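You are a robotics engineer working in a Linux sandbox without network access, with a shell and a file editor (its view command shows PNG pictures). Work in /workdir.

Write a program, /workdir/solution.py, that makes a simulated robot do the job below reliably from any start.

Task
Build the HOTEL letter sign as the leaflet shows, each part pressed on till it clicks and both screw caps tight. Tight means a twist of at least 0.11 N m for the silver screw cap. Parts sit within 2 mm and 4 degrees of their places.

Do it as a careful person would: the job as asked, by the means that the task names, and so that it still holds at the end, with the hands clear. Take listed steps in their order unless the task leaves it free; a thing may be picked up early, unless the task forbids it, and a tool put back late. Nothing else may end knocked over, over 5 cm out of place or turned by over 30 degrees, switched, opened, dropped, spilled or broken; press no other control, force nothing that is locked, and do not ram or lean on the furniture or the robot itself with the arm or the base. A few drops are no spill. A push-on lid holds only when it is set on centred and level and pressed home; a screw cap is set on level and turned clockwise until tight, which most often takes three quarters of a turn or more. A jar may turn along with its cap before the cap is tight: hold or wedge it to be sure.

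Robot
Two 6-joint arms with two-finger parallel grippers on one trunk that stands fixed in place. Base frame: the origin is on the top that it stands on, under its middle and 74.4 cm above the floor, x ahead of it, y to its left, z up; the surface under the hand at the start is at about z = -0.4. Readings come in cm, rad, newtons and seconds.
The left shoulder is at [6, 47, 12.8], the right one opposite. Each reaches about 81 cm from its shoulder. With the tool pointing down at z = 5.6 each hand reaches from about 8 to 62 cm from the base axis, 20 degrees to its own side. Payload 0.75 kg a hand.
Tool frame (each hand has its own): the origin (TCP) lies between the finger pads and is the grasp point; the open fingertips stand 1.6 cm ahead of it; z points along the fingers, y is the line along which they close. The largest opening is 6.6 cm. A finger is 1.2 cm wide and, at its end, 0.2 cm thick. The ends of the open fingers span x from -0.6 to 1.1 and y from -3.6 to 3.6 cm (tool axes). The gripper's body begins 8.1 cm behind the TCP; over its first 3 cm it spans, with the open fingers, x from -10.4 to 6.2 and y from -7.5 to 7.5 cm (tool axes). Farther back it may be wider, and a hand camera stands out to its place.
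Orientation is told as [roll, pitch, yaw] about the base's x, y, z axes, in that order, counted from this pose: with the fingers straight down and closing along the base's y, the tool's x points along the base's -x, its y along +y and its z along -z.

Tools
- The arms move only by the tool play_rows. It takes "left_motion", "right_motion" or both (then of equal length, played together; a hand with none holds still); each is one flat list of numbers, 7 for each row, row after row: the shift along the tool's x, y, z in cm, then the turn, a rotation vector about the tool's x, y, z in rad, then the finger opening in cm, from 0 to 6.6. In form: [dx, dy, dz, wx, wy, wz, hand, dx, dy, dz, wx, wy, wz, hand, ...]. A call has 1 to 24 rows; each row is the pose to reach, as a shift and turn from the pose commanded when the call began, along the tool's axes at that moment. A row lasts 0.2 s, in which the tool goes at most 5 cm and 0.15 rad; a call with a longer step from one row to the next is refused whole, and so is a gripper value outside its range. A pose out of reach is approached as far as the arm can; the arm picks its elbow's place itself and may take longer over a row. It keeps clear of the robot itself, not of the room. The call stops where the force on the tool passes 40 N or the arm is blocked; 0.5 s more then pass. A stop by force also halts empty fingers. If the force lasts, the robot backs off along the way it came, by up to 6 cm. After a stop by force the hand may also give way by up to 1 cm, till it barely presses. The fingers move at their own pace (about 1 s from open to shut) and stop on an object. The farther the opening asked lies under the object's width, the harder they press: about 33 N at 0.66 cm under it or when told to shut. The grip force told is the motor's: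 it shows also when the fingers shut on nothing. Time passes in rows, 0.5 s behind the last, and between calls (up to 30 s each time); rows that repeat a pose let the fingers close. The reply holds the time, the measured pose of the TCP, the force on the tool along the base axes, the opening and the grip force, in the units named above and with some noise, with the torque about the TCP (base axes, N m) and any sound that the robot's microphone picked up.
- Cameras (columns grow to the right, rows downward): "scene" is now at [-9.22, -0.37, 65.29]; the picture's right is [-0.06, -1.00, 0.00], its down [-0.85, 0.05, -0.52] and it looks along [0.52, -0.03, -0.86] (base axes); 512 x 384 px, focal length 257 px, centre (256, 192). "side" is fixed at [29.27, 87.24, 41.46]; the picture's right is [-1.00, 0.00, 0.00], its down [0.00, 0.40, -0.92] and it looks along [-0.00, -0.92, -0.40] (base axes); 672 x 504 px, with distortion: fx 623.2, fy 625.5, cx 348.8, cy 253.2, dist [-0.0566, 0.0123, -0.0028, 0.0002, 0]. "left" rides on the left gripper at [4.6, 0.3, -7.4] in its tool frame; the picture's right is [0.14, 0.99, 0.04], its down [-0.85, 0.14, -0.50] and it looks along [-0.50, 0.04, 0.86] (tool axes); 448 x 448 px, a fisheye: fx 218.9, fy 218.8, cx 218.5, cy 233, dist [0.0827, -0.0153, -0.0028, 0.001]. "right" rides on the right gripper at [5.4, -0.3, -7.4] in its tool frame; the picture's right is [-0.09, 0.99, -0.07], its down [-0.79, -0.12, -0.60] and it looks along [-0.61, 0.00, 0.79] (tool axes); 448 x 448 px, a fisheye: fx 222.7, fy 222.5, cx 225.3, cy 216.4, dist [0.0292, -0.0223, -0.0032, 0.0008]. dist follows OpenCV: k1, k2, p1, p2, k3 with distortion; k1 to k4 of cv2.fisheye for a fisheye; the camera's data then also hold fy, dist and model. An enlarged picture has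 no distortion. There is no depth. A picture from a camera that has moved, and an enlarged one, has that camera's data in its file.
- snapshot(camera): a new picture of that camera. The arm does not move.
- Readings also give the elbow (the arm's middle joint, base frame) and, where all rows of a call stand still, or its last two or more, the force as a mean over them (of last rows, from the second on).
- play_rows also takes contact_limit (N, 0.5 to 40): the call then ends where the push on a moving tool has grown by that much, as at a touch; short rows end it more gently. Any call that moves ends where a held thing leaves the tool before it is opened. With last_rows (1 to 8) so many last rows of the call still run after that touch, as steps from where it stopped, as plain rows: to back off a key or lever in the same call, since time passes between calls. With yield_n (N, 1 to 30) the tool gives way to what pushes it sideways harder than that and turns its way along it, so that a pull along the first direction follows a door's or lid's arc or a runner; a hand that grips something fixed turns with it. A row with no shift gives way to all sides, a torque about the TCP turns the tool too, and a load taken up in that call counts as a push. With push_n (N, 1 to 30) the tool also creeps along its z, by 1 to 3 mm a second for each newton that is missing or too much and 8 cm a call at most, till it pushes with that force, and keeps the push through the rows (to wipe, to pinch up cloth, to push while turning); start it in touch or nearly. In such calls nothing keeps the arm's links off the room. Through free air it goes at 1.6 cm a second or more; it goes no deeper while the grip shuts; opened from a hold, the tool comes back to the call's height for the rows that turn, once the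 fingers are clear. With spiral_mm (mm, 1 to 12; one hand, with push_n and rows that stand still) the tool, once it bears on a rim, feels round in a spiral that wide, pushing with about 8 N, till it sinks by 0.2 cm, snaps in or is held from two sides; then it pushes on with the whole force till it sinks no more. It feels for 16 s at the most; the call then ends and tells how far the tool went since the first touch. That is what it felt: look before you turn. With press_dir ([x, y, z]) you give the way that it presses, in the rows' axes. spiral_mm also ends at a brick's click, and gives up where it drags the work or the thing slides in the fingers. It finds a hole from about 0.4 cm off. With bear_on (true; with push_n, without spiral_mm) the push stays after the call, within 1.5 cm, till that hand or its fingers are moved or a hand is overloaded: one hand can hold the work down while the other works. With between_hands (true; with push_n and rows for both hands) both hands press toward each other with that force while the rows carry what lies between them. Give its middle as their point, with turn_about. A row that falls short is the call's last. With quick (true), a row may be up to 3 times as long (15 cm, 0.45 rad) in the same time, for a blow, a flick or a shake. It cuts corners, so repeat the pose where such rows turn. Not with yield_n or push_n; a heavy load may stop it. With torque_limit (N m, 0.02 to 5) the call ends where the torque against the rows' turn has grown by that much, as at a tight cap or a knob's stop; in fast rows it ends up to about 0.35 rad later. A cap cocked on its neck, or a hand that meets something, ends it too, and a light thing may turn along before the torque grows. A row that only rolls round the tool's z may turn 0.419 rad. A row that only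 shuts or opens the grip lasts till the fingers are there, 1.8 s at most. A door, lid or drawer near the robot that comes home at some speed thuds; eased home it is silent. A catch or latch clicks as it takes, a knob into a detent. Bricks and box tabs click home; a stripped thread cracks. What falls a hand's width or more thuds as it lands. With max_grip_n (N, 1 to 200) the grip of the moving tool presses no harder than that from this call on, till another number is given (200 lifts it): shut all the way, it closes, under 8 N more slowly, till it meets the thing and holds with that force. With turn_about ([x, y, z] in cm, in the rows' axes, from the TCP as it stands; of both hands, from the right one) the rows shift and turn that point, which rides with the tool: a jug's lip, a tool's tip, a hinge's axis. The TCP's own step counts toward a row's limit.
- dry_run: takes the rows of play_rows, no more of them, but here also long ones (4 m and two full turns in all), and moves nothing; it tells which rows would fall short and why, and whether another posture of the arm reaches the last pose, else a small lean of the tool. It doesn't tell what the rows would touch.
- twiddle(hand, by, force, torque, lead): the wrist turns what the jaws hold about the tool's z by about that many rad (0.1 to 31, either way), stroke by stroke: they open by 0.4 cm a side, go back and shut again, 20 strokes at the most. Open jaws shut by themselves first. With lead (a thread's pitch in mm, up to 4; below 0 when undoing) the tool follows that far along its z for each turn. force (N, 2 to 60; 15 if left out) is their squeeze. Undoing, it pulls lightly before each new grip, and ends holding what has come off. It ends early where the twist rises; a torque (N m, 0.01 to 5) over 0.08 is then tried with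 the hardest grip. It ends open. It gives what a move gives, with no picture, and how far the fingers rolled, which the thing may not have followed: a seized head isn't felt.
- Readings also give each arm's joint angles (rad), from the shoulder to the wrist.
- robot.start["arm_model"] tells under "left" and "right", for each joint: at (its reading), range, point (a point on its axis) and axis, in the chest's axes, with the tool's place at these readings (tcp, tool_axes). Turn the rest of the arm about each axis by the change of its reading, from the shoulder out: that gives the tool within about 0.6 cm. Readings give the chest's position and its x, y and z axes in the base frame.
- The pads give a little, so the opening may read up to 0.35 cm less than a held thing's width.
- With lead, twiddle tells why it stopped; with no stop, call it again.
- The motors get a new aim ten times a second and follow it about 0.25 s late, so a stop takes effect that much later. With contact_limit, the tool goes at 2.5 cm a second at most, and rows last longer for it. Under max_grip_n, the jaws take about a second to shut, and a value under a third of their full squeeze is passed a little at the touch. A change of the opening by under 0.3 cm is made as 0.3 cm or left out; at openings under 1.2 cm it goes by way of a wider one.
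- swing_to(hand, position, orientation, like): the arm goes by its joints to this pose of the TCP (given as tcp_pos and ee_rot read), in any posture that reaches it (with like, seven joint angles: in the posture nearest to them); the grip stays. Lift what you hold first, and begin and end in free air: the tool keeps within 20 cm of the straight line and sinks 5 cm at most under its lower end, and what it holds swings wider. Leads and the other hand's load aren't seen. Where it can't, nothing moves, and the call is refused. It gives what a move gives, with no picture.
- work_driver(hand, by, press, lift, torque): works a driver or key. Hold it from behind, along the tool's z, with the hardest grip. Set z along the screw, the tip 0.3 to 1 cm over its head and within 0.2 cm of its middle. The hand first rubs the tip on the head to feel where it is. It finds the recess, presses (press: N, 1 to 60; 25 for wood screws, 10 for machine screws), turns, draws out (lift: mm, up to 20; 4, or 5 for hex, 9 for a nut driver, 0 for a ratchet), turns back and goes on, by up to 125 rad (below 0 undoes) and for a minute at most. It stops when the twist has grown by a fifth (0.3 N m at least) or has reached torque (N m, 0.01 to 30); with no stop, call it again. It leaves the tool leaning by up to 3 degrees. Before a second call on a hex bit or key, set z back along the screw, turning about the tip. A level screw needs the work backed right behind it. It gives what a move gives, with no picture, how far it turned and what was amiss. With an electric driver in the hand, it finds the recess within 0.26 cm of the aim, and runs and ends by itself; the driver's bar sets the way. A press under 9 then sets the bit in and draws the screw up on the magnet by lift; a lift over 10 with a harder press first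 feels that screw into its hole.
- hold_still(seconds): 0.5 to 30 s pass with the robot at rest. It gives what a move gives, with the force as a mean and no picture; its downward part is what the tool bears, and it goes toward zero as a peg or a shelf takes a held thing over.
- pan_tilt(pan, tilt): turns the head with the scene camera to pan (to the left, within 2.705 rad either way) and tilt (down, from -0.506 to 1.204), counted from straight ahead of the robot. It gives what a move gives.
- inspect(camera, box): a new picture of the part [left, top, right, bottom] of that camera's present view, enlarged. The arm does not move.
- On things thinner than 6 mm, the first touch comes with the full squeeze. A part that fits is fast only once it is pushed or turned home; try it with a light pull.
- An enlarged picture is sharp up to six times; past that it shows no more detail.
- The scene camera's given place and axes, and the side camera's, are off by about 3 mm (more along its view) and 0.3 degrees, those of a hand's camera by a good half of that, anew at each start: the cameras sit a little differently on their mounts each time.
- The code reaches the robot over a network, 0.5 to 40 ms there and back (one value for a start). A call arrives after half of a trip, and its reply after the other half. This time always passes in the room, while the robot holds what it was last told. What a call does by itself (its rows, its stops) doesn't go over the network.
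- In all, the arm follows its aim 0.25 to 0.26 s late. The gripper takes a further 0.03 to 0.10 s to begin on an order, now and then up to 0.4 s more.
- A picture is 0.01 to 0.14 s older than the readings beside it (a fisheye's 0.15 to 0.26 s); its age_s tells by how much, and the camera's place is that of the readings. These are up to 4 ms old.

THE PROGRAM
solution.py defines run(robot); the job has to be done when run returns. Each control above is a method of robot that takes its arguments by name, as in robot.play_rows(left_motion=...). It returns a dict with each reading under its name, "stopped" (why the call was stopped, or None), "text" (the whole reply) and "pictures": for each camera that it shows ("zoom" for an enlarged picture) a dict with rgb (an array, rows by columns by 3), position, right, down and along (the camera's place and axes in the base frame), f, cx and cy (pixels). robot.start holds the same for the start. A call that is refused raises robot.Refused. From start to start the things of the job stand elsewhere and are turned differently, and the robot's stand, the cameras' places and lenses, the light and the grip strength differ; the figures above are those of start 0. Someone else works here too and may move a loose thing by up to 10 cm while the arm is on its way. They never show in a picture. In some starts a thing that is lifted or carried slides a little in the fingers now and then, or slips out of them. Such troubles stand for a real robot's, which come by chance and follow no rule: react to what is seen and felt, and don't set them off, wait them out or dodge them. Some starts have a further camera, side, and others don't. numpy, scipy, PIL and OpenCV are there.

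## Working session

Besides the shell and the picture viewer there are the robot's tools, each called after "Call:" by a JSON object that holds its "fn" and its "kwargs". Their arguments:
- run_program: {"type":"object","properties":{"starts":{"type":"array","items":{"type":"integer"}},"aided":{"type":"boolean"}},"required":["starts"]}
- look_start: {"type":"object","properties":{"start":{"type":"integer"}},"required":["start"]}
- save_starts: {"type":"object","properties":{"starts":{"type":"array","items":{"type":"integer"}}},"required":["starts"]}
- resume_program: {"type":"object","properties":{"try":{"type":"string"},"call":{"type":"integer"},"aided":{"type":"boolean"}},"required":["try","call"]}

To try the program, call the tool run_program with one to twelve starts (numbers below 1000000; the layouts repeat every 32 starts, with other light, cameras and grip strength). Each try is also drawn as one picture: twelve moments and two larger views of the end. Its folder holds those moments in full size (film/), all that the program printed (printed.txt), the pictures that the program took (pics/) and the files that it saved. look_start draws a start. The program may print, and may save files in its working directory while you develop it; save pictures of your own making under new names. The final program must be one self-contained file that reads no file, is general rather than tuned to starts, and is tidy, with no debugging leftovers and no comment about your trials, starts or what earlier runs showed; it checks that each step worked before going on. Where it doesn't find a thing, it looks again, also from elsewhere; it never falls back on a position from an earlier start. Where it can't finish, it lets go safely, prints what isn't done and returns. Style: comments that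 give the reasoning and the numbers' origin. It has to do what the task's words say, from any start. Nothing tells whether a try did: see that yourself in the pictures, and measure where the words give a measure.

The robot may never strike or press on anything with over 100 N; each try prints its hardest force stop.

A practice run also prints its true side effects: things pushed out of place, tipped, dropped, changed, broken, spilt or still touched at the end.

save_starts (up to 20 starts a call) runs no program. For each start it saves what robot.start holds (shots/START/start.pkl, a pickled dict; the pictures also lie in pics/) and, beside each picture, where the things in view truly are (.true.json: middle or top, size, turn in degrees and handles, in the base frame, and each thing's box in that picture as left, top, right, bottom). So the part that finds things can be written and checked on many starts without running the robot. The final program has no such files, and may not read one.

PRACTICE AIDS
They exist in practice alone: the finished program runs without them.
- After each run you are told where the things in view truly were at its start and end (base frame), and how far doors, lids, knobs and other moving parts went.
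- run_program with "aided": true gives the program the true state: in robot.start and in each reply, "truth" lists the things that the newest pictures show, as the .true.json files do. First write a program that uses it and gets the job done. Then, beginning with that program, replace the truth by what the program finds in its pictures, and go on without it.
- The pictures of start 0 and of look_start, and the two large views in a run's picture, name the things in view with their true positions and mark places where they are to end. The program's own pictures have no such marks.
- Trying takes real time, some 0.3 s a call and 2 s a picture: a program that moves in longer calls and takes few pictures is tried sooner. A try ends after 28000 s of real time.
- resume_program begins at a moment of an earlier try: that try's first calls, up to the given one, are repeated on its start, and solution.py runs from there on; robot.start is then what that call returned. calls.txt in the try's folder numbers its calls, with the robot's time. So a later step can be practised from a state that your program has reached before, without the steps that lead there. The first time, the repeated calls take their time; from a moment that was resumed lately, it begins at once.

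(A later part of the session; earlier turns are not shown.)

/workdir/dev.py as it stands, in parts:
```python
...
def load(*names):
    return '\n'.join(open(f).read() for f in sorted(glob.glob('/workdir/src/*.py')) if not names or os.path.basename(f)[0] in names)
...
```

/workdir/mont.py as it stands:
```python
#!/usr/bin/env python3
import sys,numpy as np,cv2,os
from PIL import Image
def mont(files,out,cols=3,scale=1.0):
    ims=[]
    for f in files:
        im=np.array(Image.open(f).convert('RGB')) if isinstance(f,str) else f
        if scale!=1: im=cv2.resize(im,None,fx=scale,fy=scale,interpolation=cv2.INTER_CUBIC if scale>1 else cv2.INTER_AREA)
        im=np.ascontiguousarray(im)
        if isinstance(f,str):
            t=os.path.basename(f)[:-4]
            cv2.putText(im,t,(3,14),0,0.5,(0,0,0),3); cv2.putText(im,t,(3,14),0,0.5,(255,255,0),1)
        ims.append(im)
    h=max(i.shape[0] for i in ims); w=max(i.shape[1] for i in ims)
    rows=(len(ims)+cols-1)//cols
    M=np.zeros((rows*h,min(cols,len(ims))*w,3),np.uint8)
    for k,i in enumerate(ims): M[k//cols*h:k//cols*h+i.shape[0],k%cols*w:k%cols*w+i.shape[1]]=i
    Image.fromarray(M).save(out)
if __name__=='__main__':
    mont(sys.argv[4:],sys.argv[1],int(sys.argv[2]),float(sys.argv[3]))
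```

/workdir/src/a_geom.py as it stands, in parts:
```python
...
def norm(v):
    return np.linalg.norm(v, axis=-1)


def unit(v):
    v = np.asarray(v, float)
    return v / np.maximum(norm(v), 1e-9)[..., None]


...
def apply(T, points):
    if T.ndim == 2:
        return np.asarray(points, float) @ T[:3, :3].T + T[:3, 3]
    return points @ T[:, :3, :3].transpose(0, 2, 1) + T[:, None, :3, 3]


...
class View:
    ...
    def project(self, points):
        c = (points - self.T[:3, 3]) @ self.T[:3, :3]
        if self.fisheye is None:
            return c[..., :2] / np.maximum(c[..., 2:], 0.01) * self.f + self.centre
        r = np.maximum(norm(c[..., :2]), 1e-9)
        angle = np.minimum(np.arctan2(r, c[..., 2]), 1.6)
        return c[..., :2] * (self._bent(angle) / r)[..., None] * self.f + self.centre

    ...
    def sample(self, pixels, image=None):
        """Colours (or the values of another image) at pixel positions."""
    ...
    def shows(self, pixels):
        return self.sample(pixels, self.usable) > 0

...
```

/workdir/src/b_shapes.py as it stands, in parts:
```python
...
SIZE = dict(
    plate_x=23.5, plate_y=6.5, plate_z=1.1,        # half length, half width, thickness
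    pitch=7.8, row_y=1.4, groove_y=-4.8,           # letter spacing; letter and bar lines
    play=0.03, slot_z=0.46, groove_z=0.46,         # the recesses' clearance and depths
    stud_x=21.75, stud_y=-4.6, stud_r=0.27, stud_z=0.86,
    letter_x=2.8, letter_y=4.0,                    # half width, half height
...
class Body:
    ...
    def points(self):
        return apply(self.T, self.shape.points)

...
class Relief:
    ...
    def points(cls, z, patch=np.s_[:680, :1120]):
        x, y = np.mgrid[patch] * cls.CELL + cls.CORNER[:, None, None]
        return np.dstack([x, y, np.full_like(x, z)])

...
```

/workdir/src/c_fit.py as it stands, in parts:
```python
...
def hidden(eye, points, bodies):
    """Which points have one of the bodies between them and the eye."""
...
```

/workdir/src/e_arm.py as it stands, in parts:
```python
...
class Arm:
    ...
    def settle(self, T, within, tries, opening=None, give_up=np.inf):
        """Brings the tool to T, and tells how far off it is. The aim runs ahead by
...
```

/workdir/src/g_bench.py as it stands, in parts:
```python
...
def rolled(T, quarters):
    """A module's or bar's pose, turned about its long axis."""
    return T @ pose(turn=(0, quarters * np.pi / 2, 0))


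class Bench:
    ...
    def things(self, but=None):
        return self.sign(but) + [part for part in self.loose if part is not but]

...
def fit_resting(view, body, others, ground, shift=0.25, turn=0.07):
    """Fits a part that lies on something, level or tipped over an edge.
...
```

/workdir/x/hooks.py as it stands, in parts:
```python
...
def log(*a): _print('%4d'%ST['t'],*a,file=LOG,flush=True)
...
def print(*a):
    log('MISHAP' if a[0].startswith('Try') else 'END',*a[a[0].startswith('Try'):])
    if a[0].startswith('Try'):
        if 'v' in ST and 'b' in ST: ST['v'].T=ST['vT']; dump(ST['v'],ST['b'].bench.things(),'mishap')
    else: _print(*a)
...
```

```bash
cd /workdir; for s in 33 36 56 40; do echo == $s; ./lg 021_start$s 'MISHAP|HEARD [^s]|Trace|settle off' | cut -c1-110 | uniq -f1 -c | head -14; done; ./seg 021_start40 225 300 | head -24; ./lg 021_start56 'MOVE face E|MOVE bar|MOVE cap' | head -12 | cut -c1-120
```

```text
== 33
== 36
      1  126 MISHAP the part doesn't go in
== 56
      1  986 MISHAP the part has just been moved
== 40
      1  150 MISHAP the part isn't where it was
 231 #29 look .89/662 [-.05 .01 -.08] took True .89 w 3.74 miss [.02 -.02 -.04]
 236 #30 look .99/254 [.1 .05 .04] hold .86 [.08 -0 .02 -.01 -.02 -0] w 3.74
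 241 lower [0 3.1 5.5]
 243 MOVE module left [16.26 2.78 .26] -> [31.64 12.73 1.71] seat lean 0 0 w 3.88 cost .1 wall 286
 246 #31 look .92/620 [.02 .06 .02] part .80 [-.07 .11 .02 0 -0 -0] [1 -.92 0 -1]
 257 #32 look .91/479 [0 .08 -.08] took True .82 w 3.74 miss [.01 .16 -.14]
 260 #33 look .94/526 [.06 .08 -.08] hold .89 [-.12 .01 .11 -.01 .06 -0] w 3.74
 263 #34 look .93/471 [-.03 .01 -.02] hold .95 [.09 -.02 -.13 -0 -.06 -.01] w 3.74
 268 lower [-.06 .01 .54 -0 0 -0] [.04 .04 .2 0 -.01 -0] [-.7 .4 7.1]
 273 #35 look .88/553 [.05 -0 -.06] STANDS .91 [-.04 -.05 .06 -.01 .01 -0]
 278 lower [-1.1 2.4 13.6]
 279 HEARD snap None [1.1 -.8 19]
 279 push 18 [31.67 12.76 2.52] [1.1 -.8 19]
 280 push 0 [31.66 12.75 2.53] [.1 -1.6 2.1]
 281 MOVE module left [51.45 14.78 1.15] -> [26.36 6.65 2.16] stage lean 10 10 w 3.88 cost 12.7 wall 328
 287 #36 look .92/983 [.04 .03 0] part .91 [.05 -.04 -.04 1.7 -2.64 0] [1 -.94 0 -1]
 287 #36 look .92/983 [.04 .03 0] took False .84/0.91 w 6.60 miss [-1.8 -1.29 8.58]
 287 MOVE module left [51.51 14.74 1.11] -> [30.94 5.19 1.71] seat lean 0 0 w 3.88 cost 1.2 wall 332
 289 #37 look .89/899 [-0 .01 .04] part .86 [-.06 .03 .04 -1.68 2.65 -0] [0 -1 -1 -.99]
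 289 #37 look .89/899 [-0 .01 .04] took False .88/0.86 w 6.60 miss [-.57 -.3 8.28]
 289 MOVE module left [51.45 14.77 1.14] -> [26.36 6.65 2.16] stage lean 10 10 w 3.88 cost 12.7 wall 335
 291 #38 look .87/924 [-.01 -.07 -.04] part .92 [.08 -.02 -.04 1.7 -2.64 0] [1 -1 0 -1]
 291 #38 look .87/924 [-.01 -.07 -.04] took False .90/0.92 w 6.60 miss [-1.9 -1.3 7.02]
 291 MOVE module left [51.52 14.76 1.1] -> [30.94 5.19 1.71] seat lean 0 0 w 3.88 cost 1.2 wall 338
 939 MOVE face E right [34.94 -43.55 .6] -> [44.04 1.05 3.08] stage lean 20 60 w 1.58 cost 20.8 wall 908
 969 MOVE face E left [43.86 1.08 3.08] -> [13.35 5 .16] stage lean 60 30 w 1.58 cost 6.9 wall 932
 995 MOVE bar right [50.86 -19.98 1.07] -> [43.75 -5.66 1.04] stage lean 0 0 w 1.58 cost 1.7 wall 957
1024 MOVE bar right [43.54 -5.68 1.04] -> [44.46 -24.21 1.04] stage lean 0 0 w 1.58 cost .7 wall 981
1050 MOVE bar right [44.33 -24.15 1.04] -> [43.75 -5.66 1.04] stage lean 0 0 w 1.58 cost .7 wall 1002
1072 MOVE bar right [43.49 -5.65 1.04] -> [48.58 -30.08 1.04] stage lean 0 0 w 1.58 cost .8 wall 1021
1098 MOVE cap right [18.04 -7.82 .34] -> [13.23 2.34 .39] stage lean 0 0 w 2.04 cost .1 wall 1041
1125 MOVE bar right [48.51 -30.03 1.04] -> [11.51 -13.6 .25] stage lean 0 0 w 1.58 cost .9 wall 1062
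1152 MOVE cap left [17.38 9.98 .34] -> [18.06 -5.1 .39] stage lean 0 0 w 2.04 cost .1 wall 1083
1178 MOVE cap right [18.08 -5.02 .39] -> [41.64 -6 1.18] stage lean 0 0 w 2.04 cost .1 wall 1102
1211 MOVE cap right [41.48 -6 1.18] -> [18.76 -19.95 .39] stage lean 0 0 w 2.04 cost .0 wall 1125
1233 MOVE cap right [18.58 -20.14 .39] -> [41.45 -6.52 1.18] stage lean 0 0 w 2.04 cost .1 wall 1143
```

```bash
cd /workdir && ./seg 021_start56 925 996; ./seg 021_start36 40 135 'MOVE|lower|push|hold|took|part'; ./crop 021_start40 36 37 38 021_start56 $(./seg 021_start56 969 987 | grep -o '#[0-9]*' | tr -d '#' | uniq | head -2) 021_start36 12
```

```text
 927 lower [-.08 .02 .48 -0 0 0] [-.03 -.04 .12 -0 .01 0] [-.6 1.5 5]
 931 #103 look .89/849 [-.01 .02 -.03] STANDS .93 [-.01 .02 .09 -.01 0 0]
 935 lower [-3 4.9 11.2]
 937 HEARD snap None [-2.7 -.2 19.5]
 937 push 18 [28.93 9.58 4.5] [-2.7 -.2 19.5]
 938 push 0 [28.93 9.56 4.51] [1.1 -.8 1.3]
 939 MOVE face E right [34.94 -43.55 .6] -> [44.04 1.05 3.08] stage lean 20 60 w 1.58 cost 20.8 wall 908
 947 #104 look .84/357 [.13 .05 .1] part .97 [.16 -.08 -.05 -.02 0 .01] 
 956 #105 look .94/71 [-.03 .08 .03] took True .97 w 1.48 miss [-.13 -.07 -.07]
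 961 #106 look .91/309 [-.09 .06 -.04] hold .93 [0 -.02 -.01 .01 -.01 -.01] w 1.48
 966 lower [-1.8 -2 5.7]
 969 MOVE face E left [43.86 1.08 3.08] -> [13.35 5 .16] stage lean 60 30 w 1.58 cost 6.9 wall 932
 979 #107 look .93/733 [.13 .08 .04] part .89 [.03 .07 .01 -0 -0 0] 
 986 #108 look .84/443 [-.17 -.24 .02] took None .48 w 2.58 miss [-.37 1.44 .78]
 986 MISHAP the part has just been moved
 995 #109 SURVEY missing [] scale .927 [28.55 -5.09 1.51]
 995 MOVE bar right [50.86 -19.98 1.07] -> [43.75 -5.66 1.04] stage lean 0 0 w 1.58 cost 1.7 wall 957
 43 MOVE module left [41.98 18.47 1.11] -> [30.17 3.11 1.7] seat lean 0 0 w 3.73 cost .1 wall 59
 53 #8 look .90/855 [-.03 .02 -.01] part .90 [-.06 -.03 -0 -0 -0 .01] [1 -1 0 0]
 63 #9 look .89/591 [.1 0 -.01] took True .91 w 3.59 miss [0 .08 -.1]
 65 #10 look .97/369 [-.06 .08 -.05] hold .89 [.1 .01 -.13 -.01 0 .01] w 3.59
 68 #11 look .96/332 [.07 -.01 -.04] hold .93 [-.05 0 .04 0 -.03 -.01] w 3.59
 75 lower [-.06 -0 .6 0 -0 0] [-.17 -.05 .6 -0 0 0] [-3.1 4.2 12]
 80 push 0 [-.04 -.01 .26 .01 -.01 -0] [30.17 3.08 1.88] [-1.5 2.3 10.7]
 82 #12 look .96/334 [-0 -0 .01] hold .94 [-.03 -.01 -.23 -0 -.02 -0] w 3.59
 89 lower [.07 -.03 .71 0 -.01 -0] [-.04 -.05 .48 0 -0 0] [-1.1 1 9.9]
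 94 push 0 [-0 0 .26 .01 -.01 -0] [30.16 3.17 1.65] [-1.2 2 6.5]
 98 #13 look .96/333 [-.01 -.04 -.01] hold .93 [.03 .01 -.04 -0 -0 -0] w 3.59
 103 lower [-.03 -.02 .65 -0 0 0] [-.12 0 .53 -0 0 0] [-3.3 4.6 10.8]
 108 push 0 [-.05 .11 .43 .01 -.01 0] [30.04 3.08 1.79] [-2.6 3.4 12.6]
 112 #14 look .96/335 [-.02 -0 -0] hold .93 [-.01 -.01 -.06 -0 -.01 -0] w 3.59
 121 lower [.03 .03 .44 -0 -0 -0] [.03 .05 .32 0 -0 -0] [-1.7 3.9 7.3]
 126 push 0 [-.01 -.03 .38 .01 -.01 -0] [30.18 3.15 1.67] [-2.4 2.5 6.3]
 126 MISHAP the part doesn't go in
 134 lower [-2.24 1.44 .57 0 -.01 .14] [-2.34 1.42 .51 -0 -0 .14] [-.1 1.8 4.7]
```

View /workdir/v/a.png

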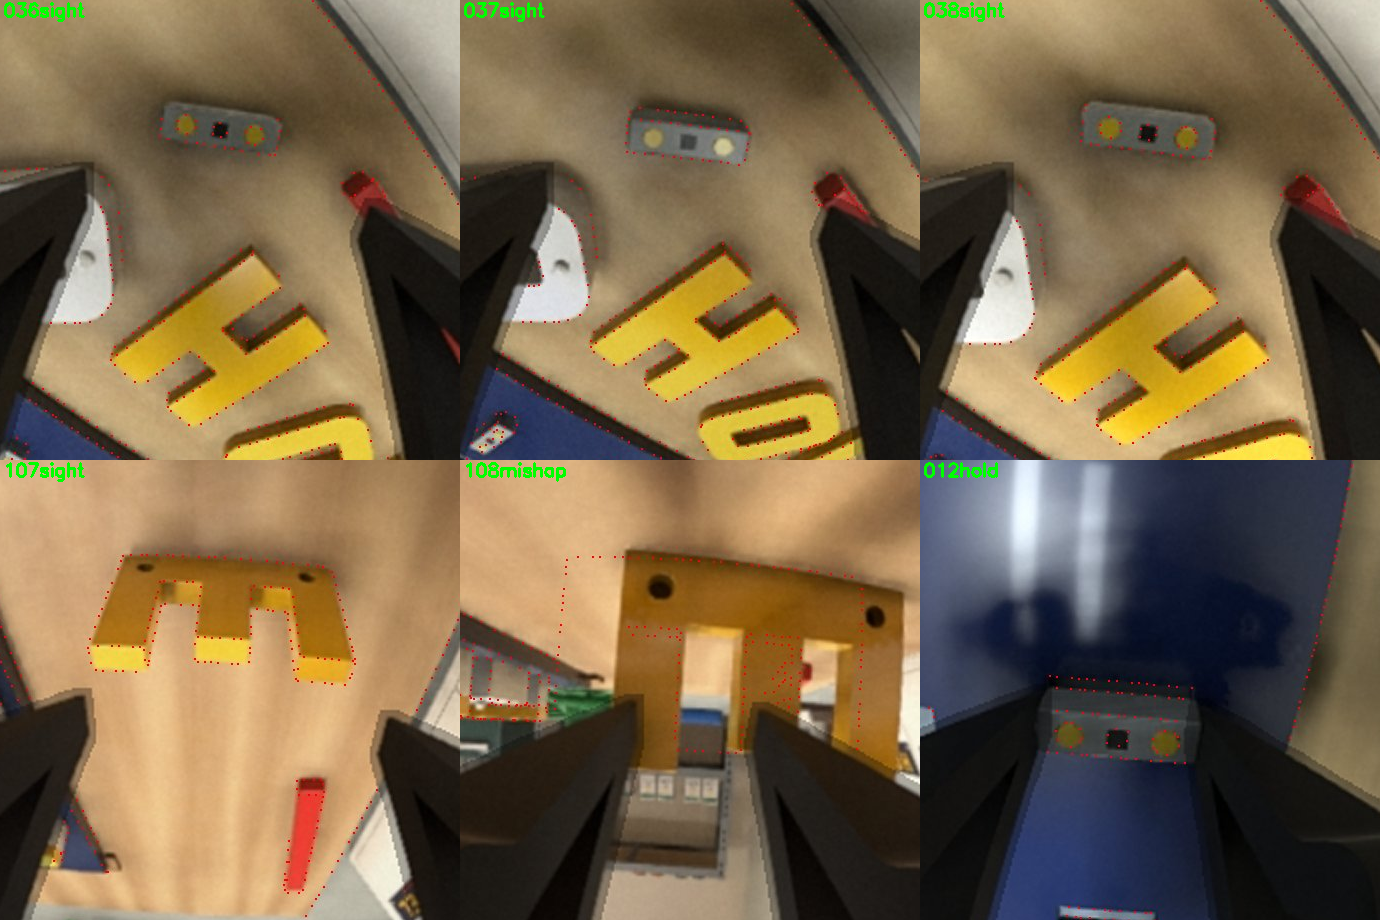

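```bash
cd /workdir && cat >> dev.py <<'EOF'
def restore(f,G):
    v,T,k,grey,cl,(L,S)=pickle.load(open(f,'rb')); w=G['View'].__new__(G['View']); vars(w).update(v); w.rgb=np.float32(w.rgb)
    Body,Relief=G['Body'],G['Relief']; b=G['Bench'].__new__(G['Bench']); key=round(k,6)
    if key not in restore.c:
        sh=G['kit_shapes'](k); room=G['surroundings'](T,k); restore.c[key]=(sh,room,Relief(-9,[Body(sh['mat',''],T,'mat')]+room).heights)
    b.shapes,b.room,b.floor=restore.c[key]; b.scale=k; b.grey=grey; b.refuted=[]; b.plate=Body(b.shapes['plate',''],T,'plate'); b.mat=Body(b.shapes['mat',''],T,'mat'); b.level=T[2,3]-1.1*k
    b.cluttered=np.unpackbits(cl).reshape(680,1120); b.loose,b.seated=[[Body(b.shapes[a,c],P,a,c) for a,c,P in X] for X in(L,S)]
    return b,w
restore.c={}
EOF
cat > t17.py <<'EOF'
from dev import *
exec(load(*'abcdefg'))
R=[]
for f in sorted(glob.glob('runs/021*/0[0-5][0-9]*.pkl')):
    b,view=restore(f,globals()); eye=view.T[:3,3]
    spots=b.scale*np.array([(x,side*SIZE["led_y"]+y,SIZE["module_z"]/2+0.06) for side in(-1,1) for y in(-0.6,-0.12,0.12,0.6) for x in(-0.15,0,0.15)])
    for m in b.loose:
        if m.kind!='module' or view.fisheye is not None and norm(m.T[:3,3]-eye)>17: continue
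        fit=fit_resting(view,m,b.things(m),Relief(b.floor,b.things(m)))
        if fit.score<.7 or fit.count<15: continue
        for k in range(4):
            T=rolled(fit.T,k); points=apply(T,spots); pixels=view.project(points)
            clear=(view.shows(pixels)&~hidden(eye,points,b.things(m))).reshape(2,-1).all(1)
            r,g,bb=np.log(view.sample(pixels).reshape(2,4,3,3).mean(2)+10).T
            if clear.any(): R.append((view.fisheye is None,T[:3,2]@unit(eye-points.mean(0)),([-0.5,0.5,0.5,-0.5]@((r+g)/2-bb))[clear].min()))
R=np.array(R)
for sc in(0,1):
  for a,z in((-.12,.1),(.1,.3),(.3,.5),(.5,.75),(.75,1)):
    y=np.sort(R[(R[:,0]==sc)&(R[:,1]>a)&(R[:,1]<=z),2]); print(sc,a,len(y),np.int32(100*y[y>.02]))
for d in sorted(glob.glob('runs/021*')):
    S=np.loadtxt(d+'/settle.txt')
    for h in(0,1):
        A=S[(S[:,1]==h)&(S[:,3]==0)]
        if len(A): print(d[-2:],h,np.bincount(np.int32(S[S[:,1]==h,3])),np.int32(1e3*np.median(A[:,-6:],0)),np.round(1e3*1.5*np.median(abs(A[:,-6:]-np.median(A[:,-6:],0)),0),1))
EOF
OMP_NUM_THREADS=1 python3 t17.py
```

```text
0 -0.12 49 [ 2  2 13 16 18]
0 0.1 40 []
0 0.3 7 []
0 0.5 2 [85 95]
0 0.75 76 [ 11  14  16  23  23  24  25  25  26  26  26  26  27  28  29  29  30  31  49  51  52  55  62  69  72  74  74  79  80  80  83  87  87  90  93  93  95  95  99  99 100 101
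 101 101 101 102 104 104 104 104 105 105 107 107 108 109 110 111 111 112 112 113 118 121 122 123 124 124 124]
1 -0.12 9 [ 4 10]
1 0.1 6 []
1 0.3 8 [44]
1 0.5 33 [ 51  51  52  60  62  78  78  79  79  84  86  90  94  96  96  98  98 101 107 108 112]
1 0.75 5 [89 91]
33 0 [92 40 10] [1 2 1 0 0 0] [1.  3.  3.  2.2 3.  1.5]
33 1 [61 19  5] [ 1  3  2  0 -2  0] [1.1 2.1 2.1 2.1 2.7 2.3]
36 0 [71 33 12] [ 0  2  1  0  0 -1] [1.2 3.3 3.3 1.9 2.7 2.6]
36 1 [64 27 10] [ 0  3  1  0 -1  0] [1.  3.  3.3 2.1 3.3 1.7]
40 1 [23  7  3] [0 2 1 0 0 0] [1.3 2.9 4.8 2.  3.5 2.2]
56 0 [90 33 11] [ 1  2  1 -1  0  0] [1.6 2.7 3.8 1.9 4.2 2.3]
56 1 [63 23  7] [ 1  2  1  0 -1  0] [1.1 3.  3.3 1.4 3.4 2.8]
```

```bash
cd /workdir && wc -l src/*.py
```

```text
   146 src/a_geom.py
   301 src/b_shapes.py
   174 src/c_fit.py
   154 src/d_chain.py
   253 src/e_arm.py
   188 src/f_survey.py
   200 src/g_bench.py
   242 src/h_plan.py
   276 src/i_job.py
   194 src/j_run.py
  2128 total
```

```bash
cd /workdir && cat src/a_*.py src/b_*.py
```

```text
import collections
import copy
import functools
import itertools

import cv2
import numpy as np
from scipy.optimize import linear_sum_assignment

UP = np.array([0.0, 0.0, 1.0])


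# --------------------------------------------------------------------------
# Poses (4 x 4 matrices; cm and rad throughout)
# --------------------------------------------------------------------------

def norm(v):
    return np.linalg.norm(v, axis=-1)


def unit(v):
    v = np.asarray(v, float)
    return v / np.maximum(norm(v), 1e-9)[..., None]


def ramp(value, zero, one):
    return np.clip((value - zero) / (one - zero), 0, 1)


def pose(shift=(0, 0, 0), turn=(0, 0, 0)):
    """The pose with that origin and that rotation vector (or matrix)."""
    T = np.eye(4)
    turn = np.asarray(turn, float)
    T[:3, :3] = turn if turn.ndim == 2 else cv2.Rodrigues(turn)[0]
    T[:3, 3] = shift
    return T


def flat(x, y, z, yaw):
    return pose((x, y, z), (0, 0, yaw))


def inv(T):
    return pose(-T[:3, :3].T @ T[:3, 3], T[:3, :3].T)


def apply(T, points):
    if T.ndim == 2:
        return np.asarray(points, float) @ T[:3, :3].T + T[:3, 3]
    return points @ T[:, :3, :3].transpose(0, 2, 1) + T[:, None, :3, 3]


def turn_of(R):
    return cv2.Rodrigues(np.ascontiguousarray(R[:3, :3]))[0].ravel()


def yaw_of(T):
    return np.arctan2(T[1, 0], T[0, 0])


def tilt_of(T):
    return np.arccos(np.clip(T[2, 2], -1, 1))


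def gap(A, B):
    """Shift and turn (in the outer frame's axes) that lead from A to B."""
    return np.r_[B[:3, 3] - A[:3, 3], turn_of(B[:3, :3] @ A[:3, :3].T)]


def moved(T, step):
    """The inverse of gap: moved(A, gap(A, B)) is B."""
    return pose(T[:3, 3] + step[:3], pose(turn=step[3:])[:3, :3] @ T[:3, :3])


def raised(T, height):
    return pose((0, 0, height)) @ T


def levelled(T):
    """T turned so that its axis nearest to the vertical is vertical."""
    k = np.argmax(abs(T[2, :3]))
    axis = np.cross(T[:3, k] * np.sign(T[2, k]), UP)
    return moved(T, np.r_[0, 0, 0, unit(axis) * np.arcsin(norm(axis))])


# --------------------------------------------------------------------------
# Pictures
# --------------------------------------------------------------------------

def edge_field(rgb, blur, least_contrast):
    """Edge directions as doubled-angle vectors, which cancel out in clutter."""
    smooth = cv2.GaussianBlur(rgb, (0, 0), 0.8)
    gx, gy = (cv2.Sobel(smooth, cv2.CV_32F, k, 1 - k, scale=0.125) for k in (1, 0))
    xx, yy, xy = (gx * gx).sum(2), (gy * gy).sum(2), (gx * gy).sum(2)
    floor = (least_contrast * (smooth.mean(2) + 30)) ** 2
    field = np.dstack([yy - xx, -2 * xy]) / (xx + yy + floor)[..., None]
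    return cv2.GaussianBlur(field, (0, 0), blur)


class View:
    """A picture with its lens and its camera's pose T."""

    def __init__(self, picture):
        self.rgb = np.asarray(picture["rgb"], np.float32)
        axes = np.array([picture[k] for k in ("right", "down", "along")], float).T
        self.T = pose(picture["position"], turn_of(axes))
        self.f = np.array([picture["f"], picture.get("fy", picture["f"])])
        # The cameras count from a pixel's corner, OpenCV from its middle.
        self.centre = np.array([picture["cx"], picture["cy"]]) - 0.5
        self.fisheye = picture["dist"] if picture.get("model") == "fisheye" else None
        self.usable = np.ones(self.rgb.shape[:2], np.uint8)

    def _bent(self, angle):
        k, a = self.fisheye, angle * angle
        return angle * (1 + a * (k[0] + a * (k[1] + a * (k[2] + a * k[3]))))

    def project(self, points):
        c = (points - self.T[:3, 3]) @ self.T[:3, :3]
        if self.fisheye is None:
            return c[..., :2] / np.maximum(c[..., 2:], 0.01) * self.f + self.centre
        r = np.maximum(norm(c[..., :2]), 1e-9)
        angle = np.minimum(np.arctan2(r, c[..., 2]), 1.6)
        return c[..., :2] * (self._bent(angle) / r)[..., None] * self.f + self.centre

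    def on_level(self, pixels, z):
        """Where the rays of a pinhole picture meet the height z."""
        p = (np.asarray(pixels, float) - self.centre) / self.f
        rays = np.concatenate([p, np.ones_like(p[..., :1])], -1) @ self.T[:3, :3].T
        return self.T[:3, 3] + rays * ((z - self.T[2, 3]) / rays[..., 2])[..., None]

    def sample(self, pixels, image=None):
        """Colours (or the values of another image) at pixel positions."""
        image = self.rgb if image is None else image
        spots = np.asarray(pixels, np.float32).reshape(-1, 2)
        # cv2.remap takes no side longer than 32767.
        grid = np.resize(spots, (len(spots) // 512 + 1, 512, 2))
        values = cv2.remap(image, grid, None, cv2.INTER_LINEAR)
        values = values.reshape((-1,) + image.shape[2:])[:len(spots)]
        return values.reshape(np.shape(pixels)[:-1] + image.shape[2:])

    def shows(self, pixels):
        return self.sample(pixels, self.usable) > 0

    def field(self):
        return edge_field(self.rgb, 1.5, 0.05) * self.usable[..., None]


# --------------------------------------------------------------------------
# Shapes. The sizes are those of a kit of medium size, measured by fitting
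# these outlines to close-up pictures. A kit is larger or smaller as a whole,
# by a factor that the program finds for itself.
# --------------------------------------------------------------------------

SIZE = dict(
    plate_x=23.5, plate_y=6.5, plate_z=1.1,        # half length, half width, thickness
    pitch=7.8, row_y=1.4, groove_y=-4.8,           # letter spacing; letter and bar lines
    play=0.03, slot_z=0.46, groove_z=0.46,         # the recesses' clearance and depths
    stud_x=21.75, stud_y=-4.6, stud_r=0.27, stud_z=0.86,
    letter_x=2.8, letter_y=4.0,                    # half width, half height
    stem=1.9, beam=1.7, e_beam=2.2,                # stroke widths; end of the E's middle beam
    o_outer=1.6, o_inner=0.35,                     # the O's corner radii
    block_z=2.2, face_z=1.0,
    peg_y=3.05, peg_r=0.3, peg_z=0.5,
    module_x=0.6, module_y=2.0, module_z=1.35,
    led_y=1.15, led_r=0.33, led_z=0.09, chip=0.23,
    bar_x=0.6, bar_y=9.0, bar_z=1.7, module_bevel=0.1, bar_bevel=0.18,
    cap_r=1.1, cap_z=1.5,
    mat_x=38.89, mat_front=-8.83, mat_back=27.02, mat_z=0.85,
    leaflet_x=21.6, leaflet_y=27.4, leaflet_lean=0.52,
)
LETTERS = "HOTEL"
OUTER, INNER, SMOOTH, PRINTED = range(4)           # kinds of edges


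def hull(bottom, top):
    """The six planes of the solid between two rectangles (x0, x1, y0, y1, z)."""
    a, b = np.array(bottom, float), np.array(top, float)
    lean = (b[:4] - a[:4]) / (b[4] - a[4])
    normals = unit([(-1, 0, lean[0]), (1, 0, -lean[1]), (0, -1, lean[2]), (0, 1, -lean[3]),
                    (0, 0, -1), (0, 0, 1)])
    through = [a[[0, 2, 4]], a[[1, 3, 4]]] * 2 + [a[[0, 2, 4]], b[[0, 2, 4]]]
    return np.c_[normals, -(normals * through).sum(1)]


def rectangle(x, y, hx, hy):
    return [(x - hx, y - hy), (x + hx, y - hy), (x + hx, y + hy), (x - hx, y + hy)]


def circle(x, y, r, n=16):
    return [(x + r * np.cos(a), y + r * np.sin(a)) for a in np.arange(n) * 2 * np.pi / n]


def rounded(hx, hy, r, n):
    return [(x + r * np.cos(a), y + r * np.sin(a))
            for k, (x, y) in enumerate(rectangle(0, 0, hx - r, hy - r))
            for a in (k + 2 + np.linspace(0, 1, n)) * np.pi / 2]


class Shape:
    """Points along a thing's edges (for pictures) and the solids that fill it."""

    def __init__(self, step, bevel=0.0):
        self.step, self.bevel = step, bevel
        self.rows, self.hulls, self.corners = [], [], []

    def edge(self, a, b, normals, spans, kind):
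        """An edge between two faces, given by their normals and their extent from it."""
        a, b = np.array(a, float), np.array(b, float)
        n = max(1, round(norm(b - a) / self.step))
        for u in (np.arange(n) + 0.5) / n:
            self.rows.append(np.r_[a + u * (b - a), (b - a) / n, np.ravel(normals),
                                   np.ravel(spans), kind])

    def wall(self, outline, z0, z1, foot=OUTER):
        """An upright wall; the material lies to the left of the outline."""
        p = np.c_[outline, np.zeros(len(outline))]
        along = np.roll(p, -1, 0) - p
        out = unit(np.cross(along, UP))
        height = UP * (z1 - z0)
        for i, a in enumerate(p + UP * z0):
            b = a + along[i]
            self.edge(a + height, b + height, (UP, out[i]), (-out[i], -height), OUTER)
            if foot == OUTER:
                self.edge(a, b, (-UP, out[i]), (-out[i], height), OUTER)
            elif foot == INNER:
                self.edge(a, b, (UP, out[i]), (out[i], height), INNER)
            normals = (out[i - 1], out[i])
            if np.cross(*normals)[2] > 0:
                if np.dot(*normals) > 0.5:
                    self.edge(a, a + height, normals, unit((-along[i - 1], along[i])), SMOOTH)
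                else:
                    self.edge(a, a + height, normals, (-along[i - 1], along[i]), OUTER)

    def mark(self, outline, z):
        p = np.c_[outline, np.full(len(outline), z)]
        for a, b in zip(p, np.roll(p, -1, 0)):
            out = unit(np.cross(b - a, UP))
            self.edge(a, b, (UP, UP), (-out, out), PRINTED)

    def box(self, x0, x1, y0, y1, z0, z1):
        self.hulls.append(hull((x0, x1, y0, y1, z0), (x0, x1, y0, y1, z1)))
        self.corners += itertools.product((x0, x1), (y0, y1), (z0, z1))
        return self

    def done(self, scale=1.0):
        rows = np.reshape(self.rows, (-1, 19))
        self.points, self.tangents = rows[:, :3] * scale, rows[:, 3:6] * scale
        self.normals = rows[:, 6:12].reshape(-1, 2, 3)
        self.spans = rows[:, 12:18].reshape(-1, 2, 3) * scale
        self.kinds = rows[:, 18]
        self.hulls = np.reshape(self.hulls, (-1, 6, 4)) * [1, 1, 1, scale]
        self.corners = np.array(self.corners) * scale
        self.radius = norm(self.corners).max()
        self.half = abs(self.points).max(0, initial=0)
        # Points well inside: from any side, a picture shows the thing's colour there.
        tries = np.random.default_rng(0).uniform(-1, 1, (600, 3)) * self.half
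        self.core = tries[self.distance(tries) < -0.3][:30]
        return self

    def distance(self, points):
        """A lower bound of the points' distance from the solid, negative inside."""
        return (self._along_normals(points) + self.hulls[..., 3]).max(-1).min(-1)

    def _along_normals(self, vectors):
        return np.tensordot(vectors, self.hulls[..., :3], (-1, -1))

    def entry(self, starts, rays):
        """After which share of its length each ray enters the solid; 1 if it doesn't."""
        rate = self._along_normals(rays) + 1e-12
        crossing = -(self._along_normals(starts) + self.hulls[..., 3]) / rate
        enter = np.where(rate < 0, crossing, 0).max(-1)
        leave = np.where(rate > 0, crossing, 1).min(-1)
        return np.where(enter < leave, enter, 1).min(-1)


def letter_strokes(letter):
    """A letter's outlines, the rectangles that cover it, and its pegs' places."""
    x, y, stem, beam = (SIZE[k] for k in ("letter_x", "letter_y", "stem", "beam"))
    a, b, c, t, e = x - stem, y - beam, beam / 2, stem / 2, SIZE["e_beam"]
    px, py = x - t, SIZE["peg_y"]
    left, right, top, bottom = (-x, -a, -y, y), (a, x, -y, y), (-x, x, b, y), (-x, x, -y, -b)
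    if letter == "H":
        return ([[(-x, -y), (-a, -y), (-a, -c), (a, -c), (a, -y), (x, -y), (x, y), (a, y),
                  (a, c), (-a, c), (-a, y), (-x, y)]],
                [left, right, (-x, x, -c, c)], [(-px, py), (px, -py)])
    if letter == "O":
        cut = SIZE["o_outer"] / 2
        return ([rounded(x, y, SIZE["o_outer"], 7), rounded(a, b, SIZE["o_inner"], 3)[::-1]],
                [(-x, -a, cut - y, y - cut), (a, x, cut - y, y - cut),
                 (cut - x, x - cut, b, y), (cut - x, x - cut, -y, -b)], [(0, y - c), (0, c - y)])
    if letter == "T":
        return ([[(-t, -y), (t, -y), (t, b), (x, b), (x, y), (-x, y), (-x, b), (-t, b)]],
                [(-t, t, -y, y), top], [(0, py), (0, -py)])
    if letter == "E":
        return ([[(-x, -y), (x, -y), (x, -b), (-a, -b), (-a, -c), (e, -c), (e, c), (-a, c),
                  (-a, b), (x, b), (x, y), (-x, y)]],
                [left, top, bottom, (-x, e, -c, c)], [(-px, py), (-px, -py)])
    return ([[(-x, -y), (x, -y), (x, -b), (-a, -b), (-a, y), (-x, y)]],
            [left, bottom], [(-px, py), (px, c - y)])


def letter_shape(letter, kind):
    shape, z = Shape(0.2), SIZE[kind + "_z"] / 2
    outlines, strokes, pegs = letter_strokes(letter)
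    for outline in outlines:
        shape.wall(outline, -z, z)
    for stroke in strokes:
        shape.box(*stroke, -z, z)
    r = SIZE["peg_r"]
    for x, y in pegs if kind == "block" else ():
        shape.box(x - r, x + r, y - r, y + r, z, z + SIZE["peg_z"])
    return shape


def brick_shape(kind):
    x, y, z = SIZE[kind + "_x"], SIZE[kind + "_y"], SIZE[kind + "_z"] / 2
    shape = Shape(0.12 if kind == "module" else 0.2, SIZE[kind + "_bevel"])
    shape.wall(rectangle(0, 0, x, y), -z, z)
    shape.box(-x, x, -y, y, -z, z)
    if kind == "module":
        shape.mark(rectangle(0, 0, SIZE["chip"], SIZE["chip"]), z)
        for side in (-1, 1):
            shape.mark(circle(0, side * SIZE["led_y"], SIZE["led_r"]), z + SIZE["led_z"] / 2)
    return shape


def cap_shape():
    shape, r, z = Shape(0.12), SIZE["cap_r"], SIZE["cap_z"] / 2
    shape.wall(circle(0, 0, r, 48), -z, z)
    for a in np.radians((15, 35, 55, 75)):
        shape.box(-r * np.cos(a), r * np.cos(a), -r * np.sin(a), r * np.sin(a), -z, z)
    return shape


def slot_x(i):
    """A module sits under its letter's left stem, or under the T's only one."""
    stem = 0 if LETTERS[i] == "T" else SIZE["stem"] / 2 - SIZE["letter_x"]
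    return (i - 2) * SIZE["pitch"] + stem


def plate_shape():
    """The plate: origin in the middle of its top, x as one reads, y up the letters."""
    s, shape = SIZE, Shape(0.2)
    x, y, z = s["plate_x"], s["plate_y"], s["plate_z"]
    shape.wall(rectangle(0, 0, x, y), -z, 0)
    slots = [rectangle(slot_x(i), s["row_y"], s["module_x"] + s["play"], s["module_y"] + s["play"])
             for i in range(5)]
    groove = [rectangle(0, s["groove_y"], s["bar_y"] + s["play"], s["bar_x"] + s["play"])]
    y0 = -y
    for recesses, depth in ((groove, s["groove_z"]), (slots, s["slot_z"])):
        x0, low, high = -x, recesses[0][0][1], recesses[0][2][1]
        shape.box(-x, x, y0, low, -z, 0)
        for recess in recesses:
            shape.wall(recess[::-1], -depth, 0, foot=INNER)
            shape.box(x0, recess[0][0], low, high, -z, 0)
            x0 = recess[1][0]
        shape.box(x0, x, low, high, -z, 0)
        y0 = high
    shape.box(-x, x, y0, y, -z, 0)
    for side in (-1, 1):
        x, y, r = side * s["stud_x"], s["stud_y"], s["stud_r"]
        shape.wall(circle(x, y, r, 12), 0, s["stud_z"])
        shape.box(x - r * 0.7, x + r * 0.7, y - r * 0.7, y + r * 0.7, 0, s["stud_z"])
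    return shape


def mat_shape():
    """The wooden mat with the plate's four corner stops, in the plate's frame."""
    s, shape = SIZE, Shape(0.3)
    x, front, back, top = s["mat_x"], s["mat_front"], s["mat_back"], -s["plate_z"]
    shape.wall([(-x, front), (x, front), (x, back), (-x, back)], top - s["mat_z"], top)
    shape.box(-x, x, front, back, top - s["mat_z"], top)
    for x, y in rectangle(0, 0, s["plate_x"] - 0.6, s["plate_y"] - 0.6):
        shape.box(x - 1.7, x + 1.7, y - 1.7, y + 1.7, top, -0.3)
    return shape


def kit_shapes(scale):
    shapes = {("plate", ""): plate_shape(), ("mat", ""): mat_shape(), ("cap", ""): cap_shape(),
              ("module", ""): brick_shape("module"), ("bar", ""): brick_shape("bar")}
    for kind, letter in itertools.product(("block", "face"), LETTERS):
        shapes[kind, letter] = letter_shape(letter, kind)
    return {key: shape.done(scale) for key, shape in shapes.items()}


class Body:
    """A shape at a pose."""

    def __init__(self, shape, T, kind="", letter=""):
        self.shape, self.T, self.kind, self.letter = shape, T, kind, letter
        # For the four long faces of a module or bar, from its z on: known
        # to be the top (1), known not to be (-1), or not known (0).
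        self.tops = np.zeros(4)
        self.seat = None                           # the number of the seat that it was put into
        self.fast, self.doubts = False, 0          # clicked or tight there; vain attempts at that

    def at(self, T):
        twin = copy.copy(self)
        twin.T = T
        return twin

    def points(self):
        return apply(self.T, self.shape.points)

    def distance(self, points):
        return self.shape.distance(apply(inv(self.T), points))

    def entry(self, starts, rays):
        return self.shape.entry(apply(inv(self.T), starts), rays @ self.T[:3, :3])


class Relief:
    """The height of the bench and of what stands on it, on a grid."""

    CELL, CORNER, CELLS = 0.125, np.array([-10, -70]), np.array([680, 1120])

    def __init__(self, heights, bodies):
        self.heights = np.array(np.broadcast_to(heights, self.CELLS), np.float32)
        self.widened = {0: self.heights}
        for body in bodies:
            xs, ys = self._cells(apply(body.T, body.shape.corners))
            for x in range(xs.min(), xs.max() + 1, 20):
                patch = np.s_[x:min(x + 20, xs.max() + 1), ys.min():ys.max() + 1]
                tops = 40 - 50 * body.entry(self.points(40, patch), -50 * UP)
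                self.heights[patch] = np.maximum(self.heights[patch], tops)

    @classmethod
    def points(cls, z, patch=np.s_[:680, :1120]):
        x, y = np.mgrid[patch] * cls.CELL + cls.CORNER[:, None, None]
        return np.dstack([x, y, np.full_like(x, z)])

    def _cells(self, points):
        return tuple(np.clip(((points[..., k] - self.CORNER[k]) / self.CELL + 0.5).astype(int),
                             0, self.CELLS[k] - 1) for k in (0, 1))

    def under(self, points, margin=0):
        """The greatest height within the margin of each point."""
        if margin not in self.widened:
            n = round(margin / self.CELL)
            disc = np.uint8(np.hypot(*np.mgrid[-n:n + 1, -n:n + 1]) < n + 0.3)
            self.widened[margin] = cv2.dilate(self.heights, disc)
        return self.widened[margin][self._cells(points)]

    def headroom(self, points, margin=0):
        """How far a set of points (or each of many sets) stays above it all."""
        return (points[..., 2] - self.under(points, margin)).min(-1)
```

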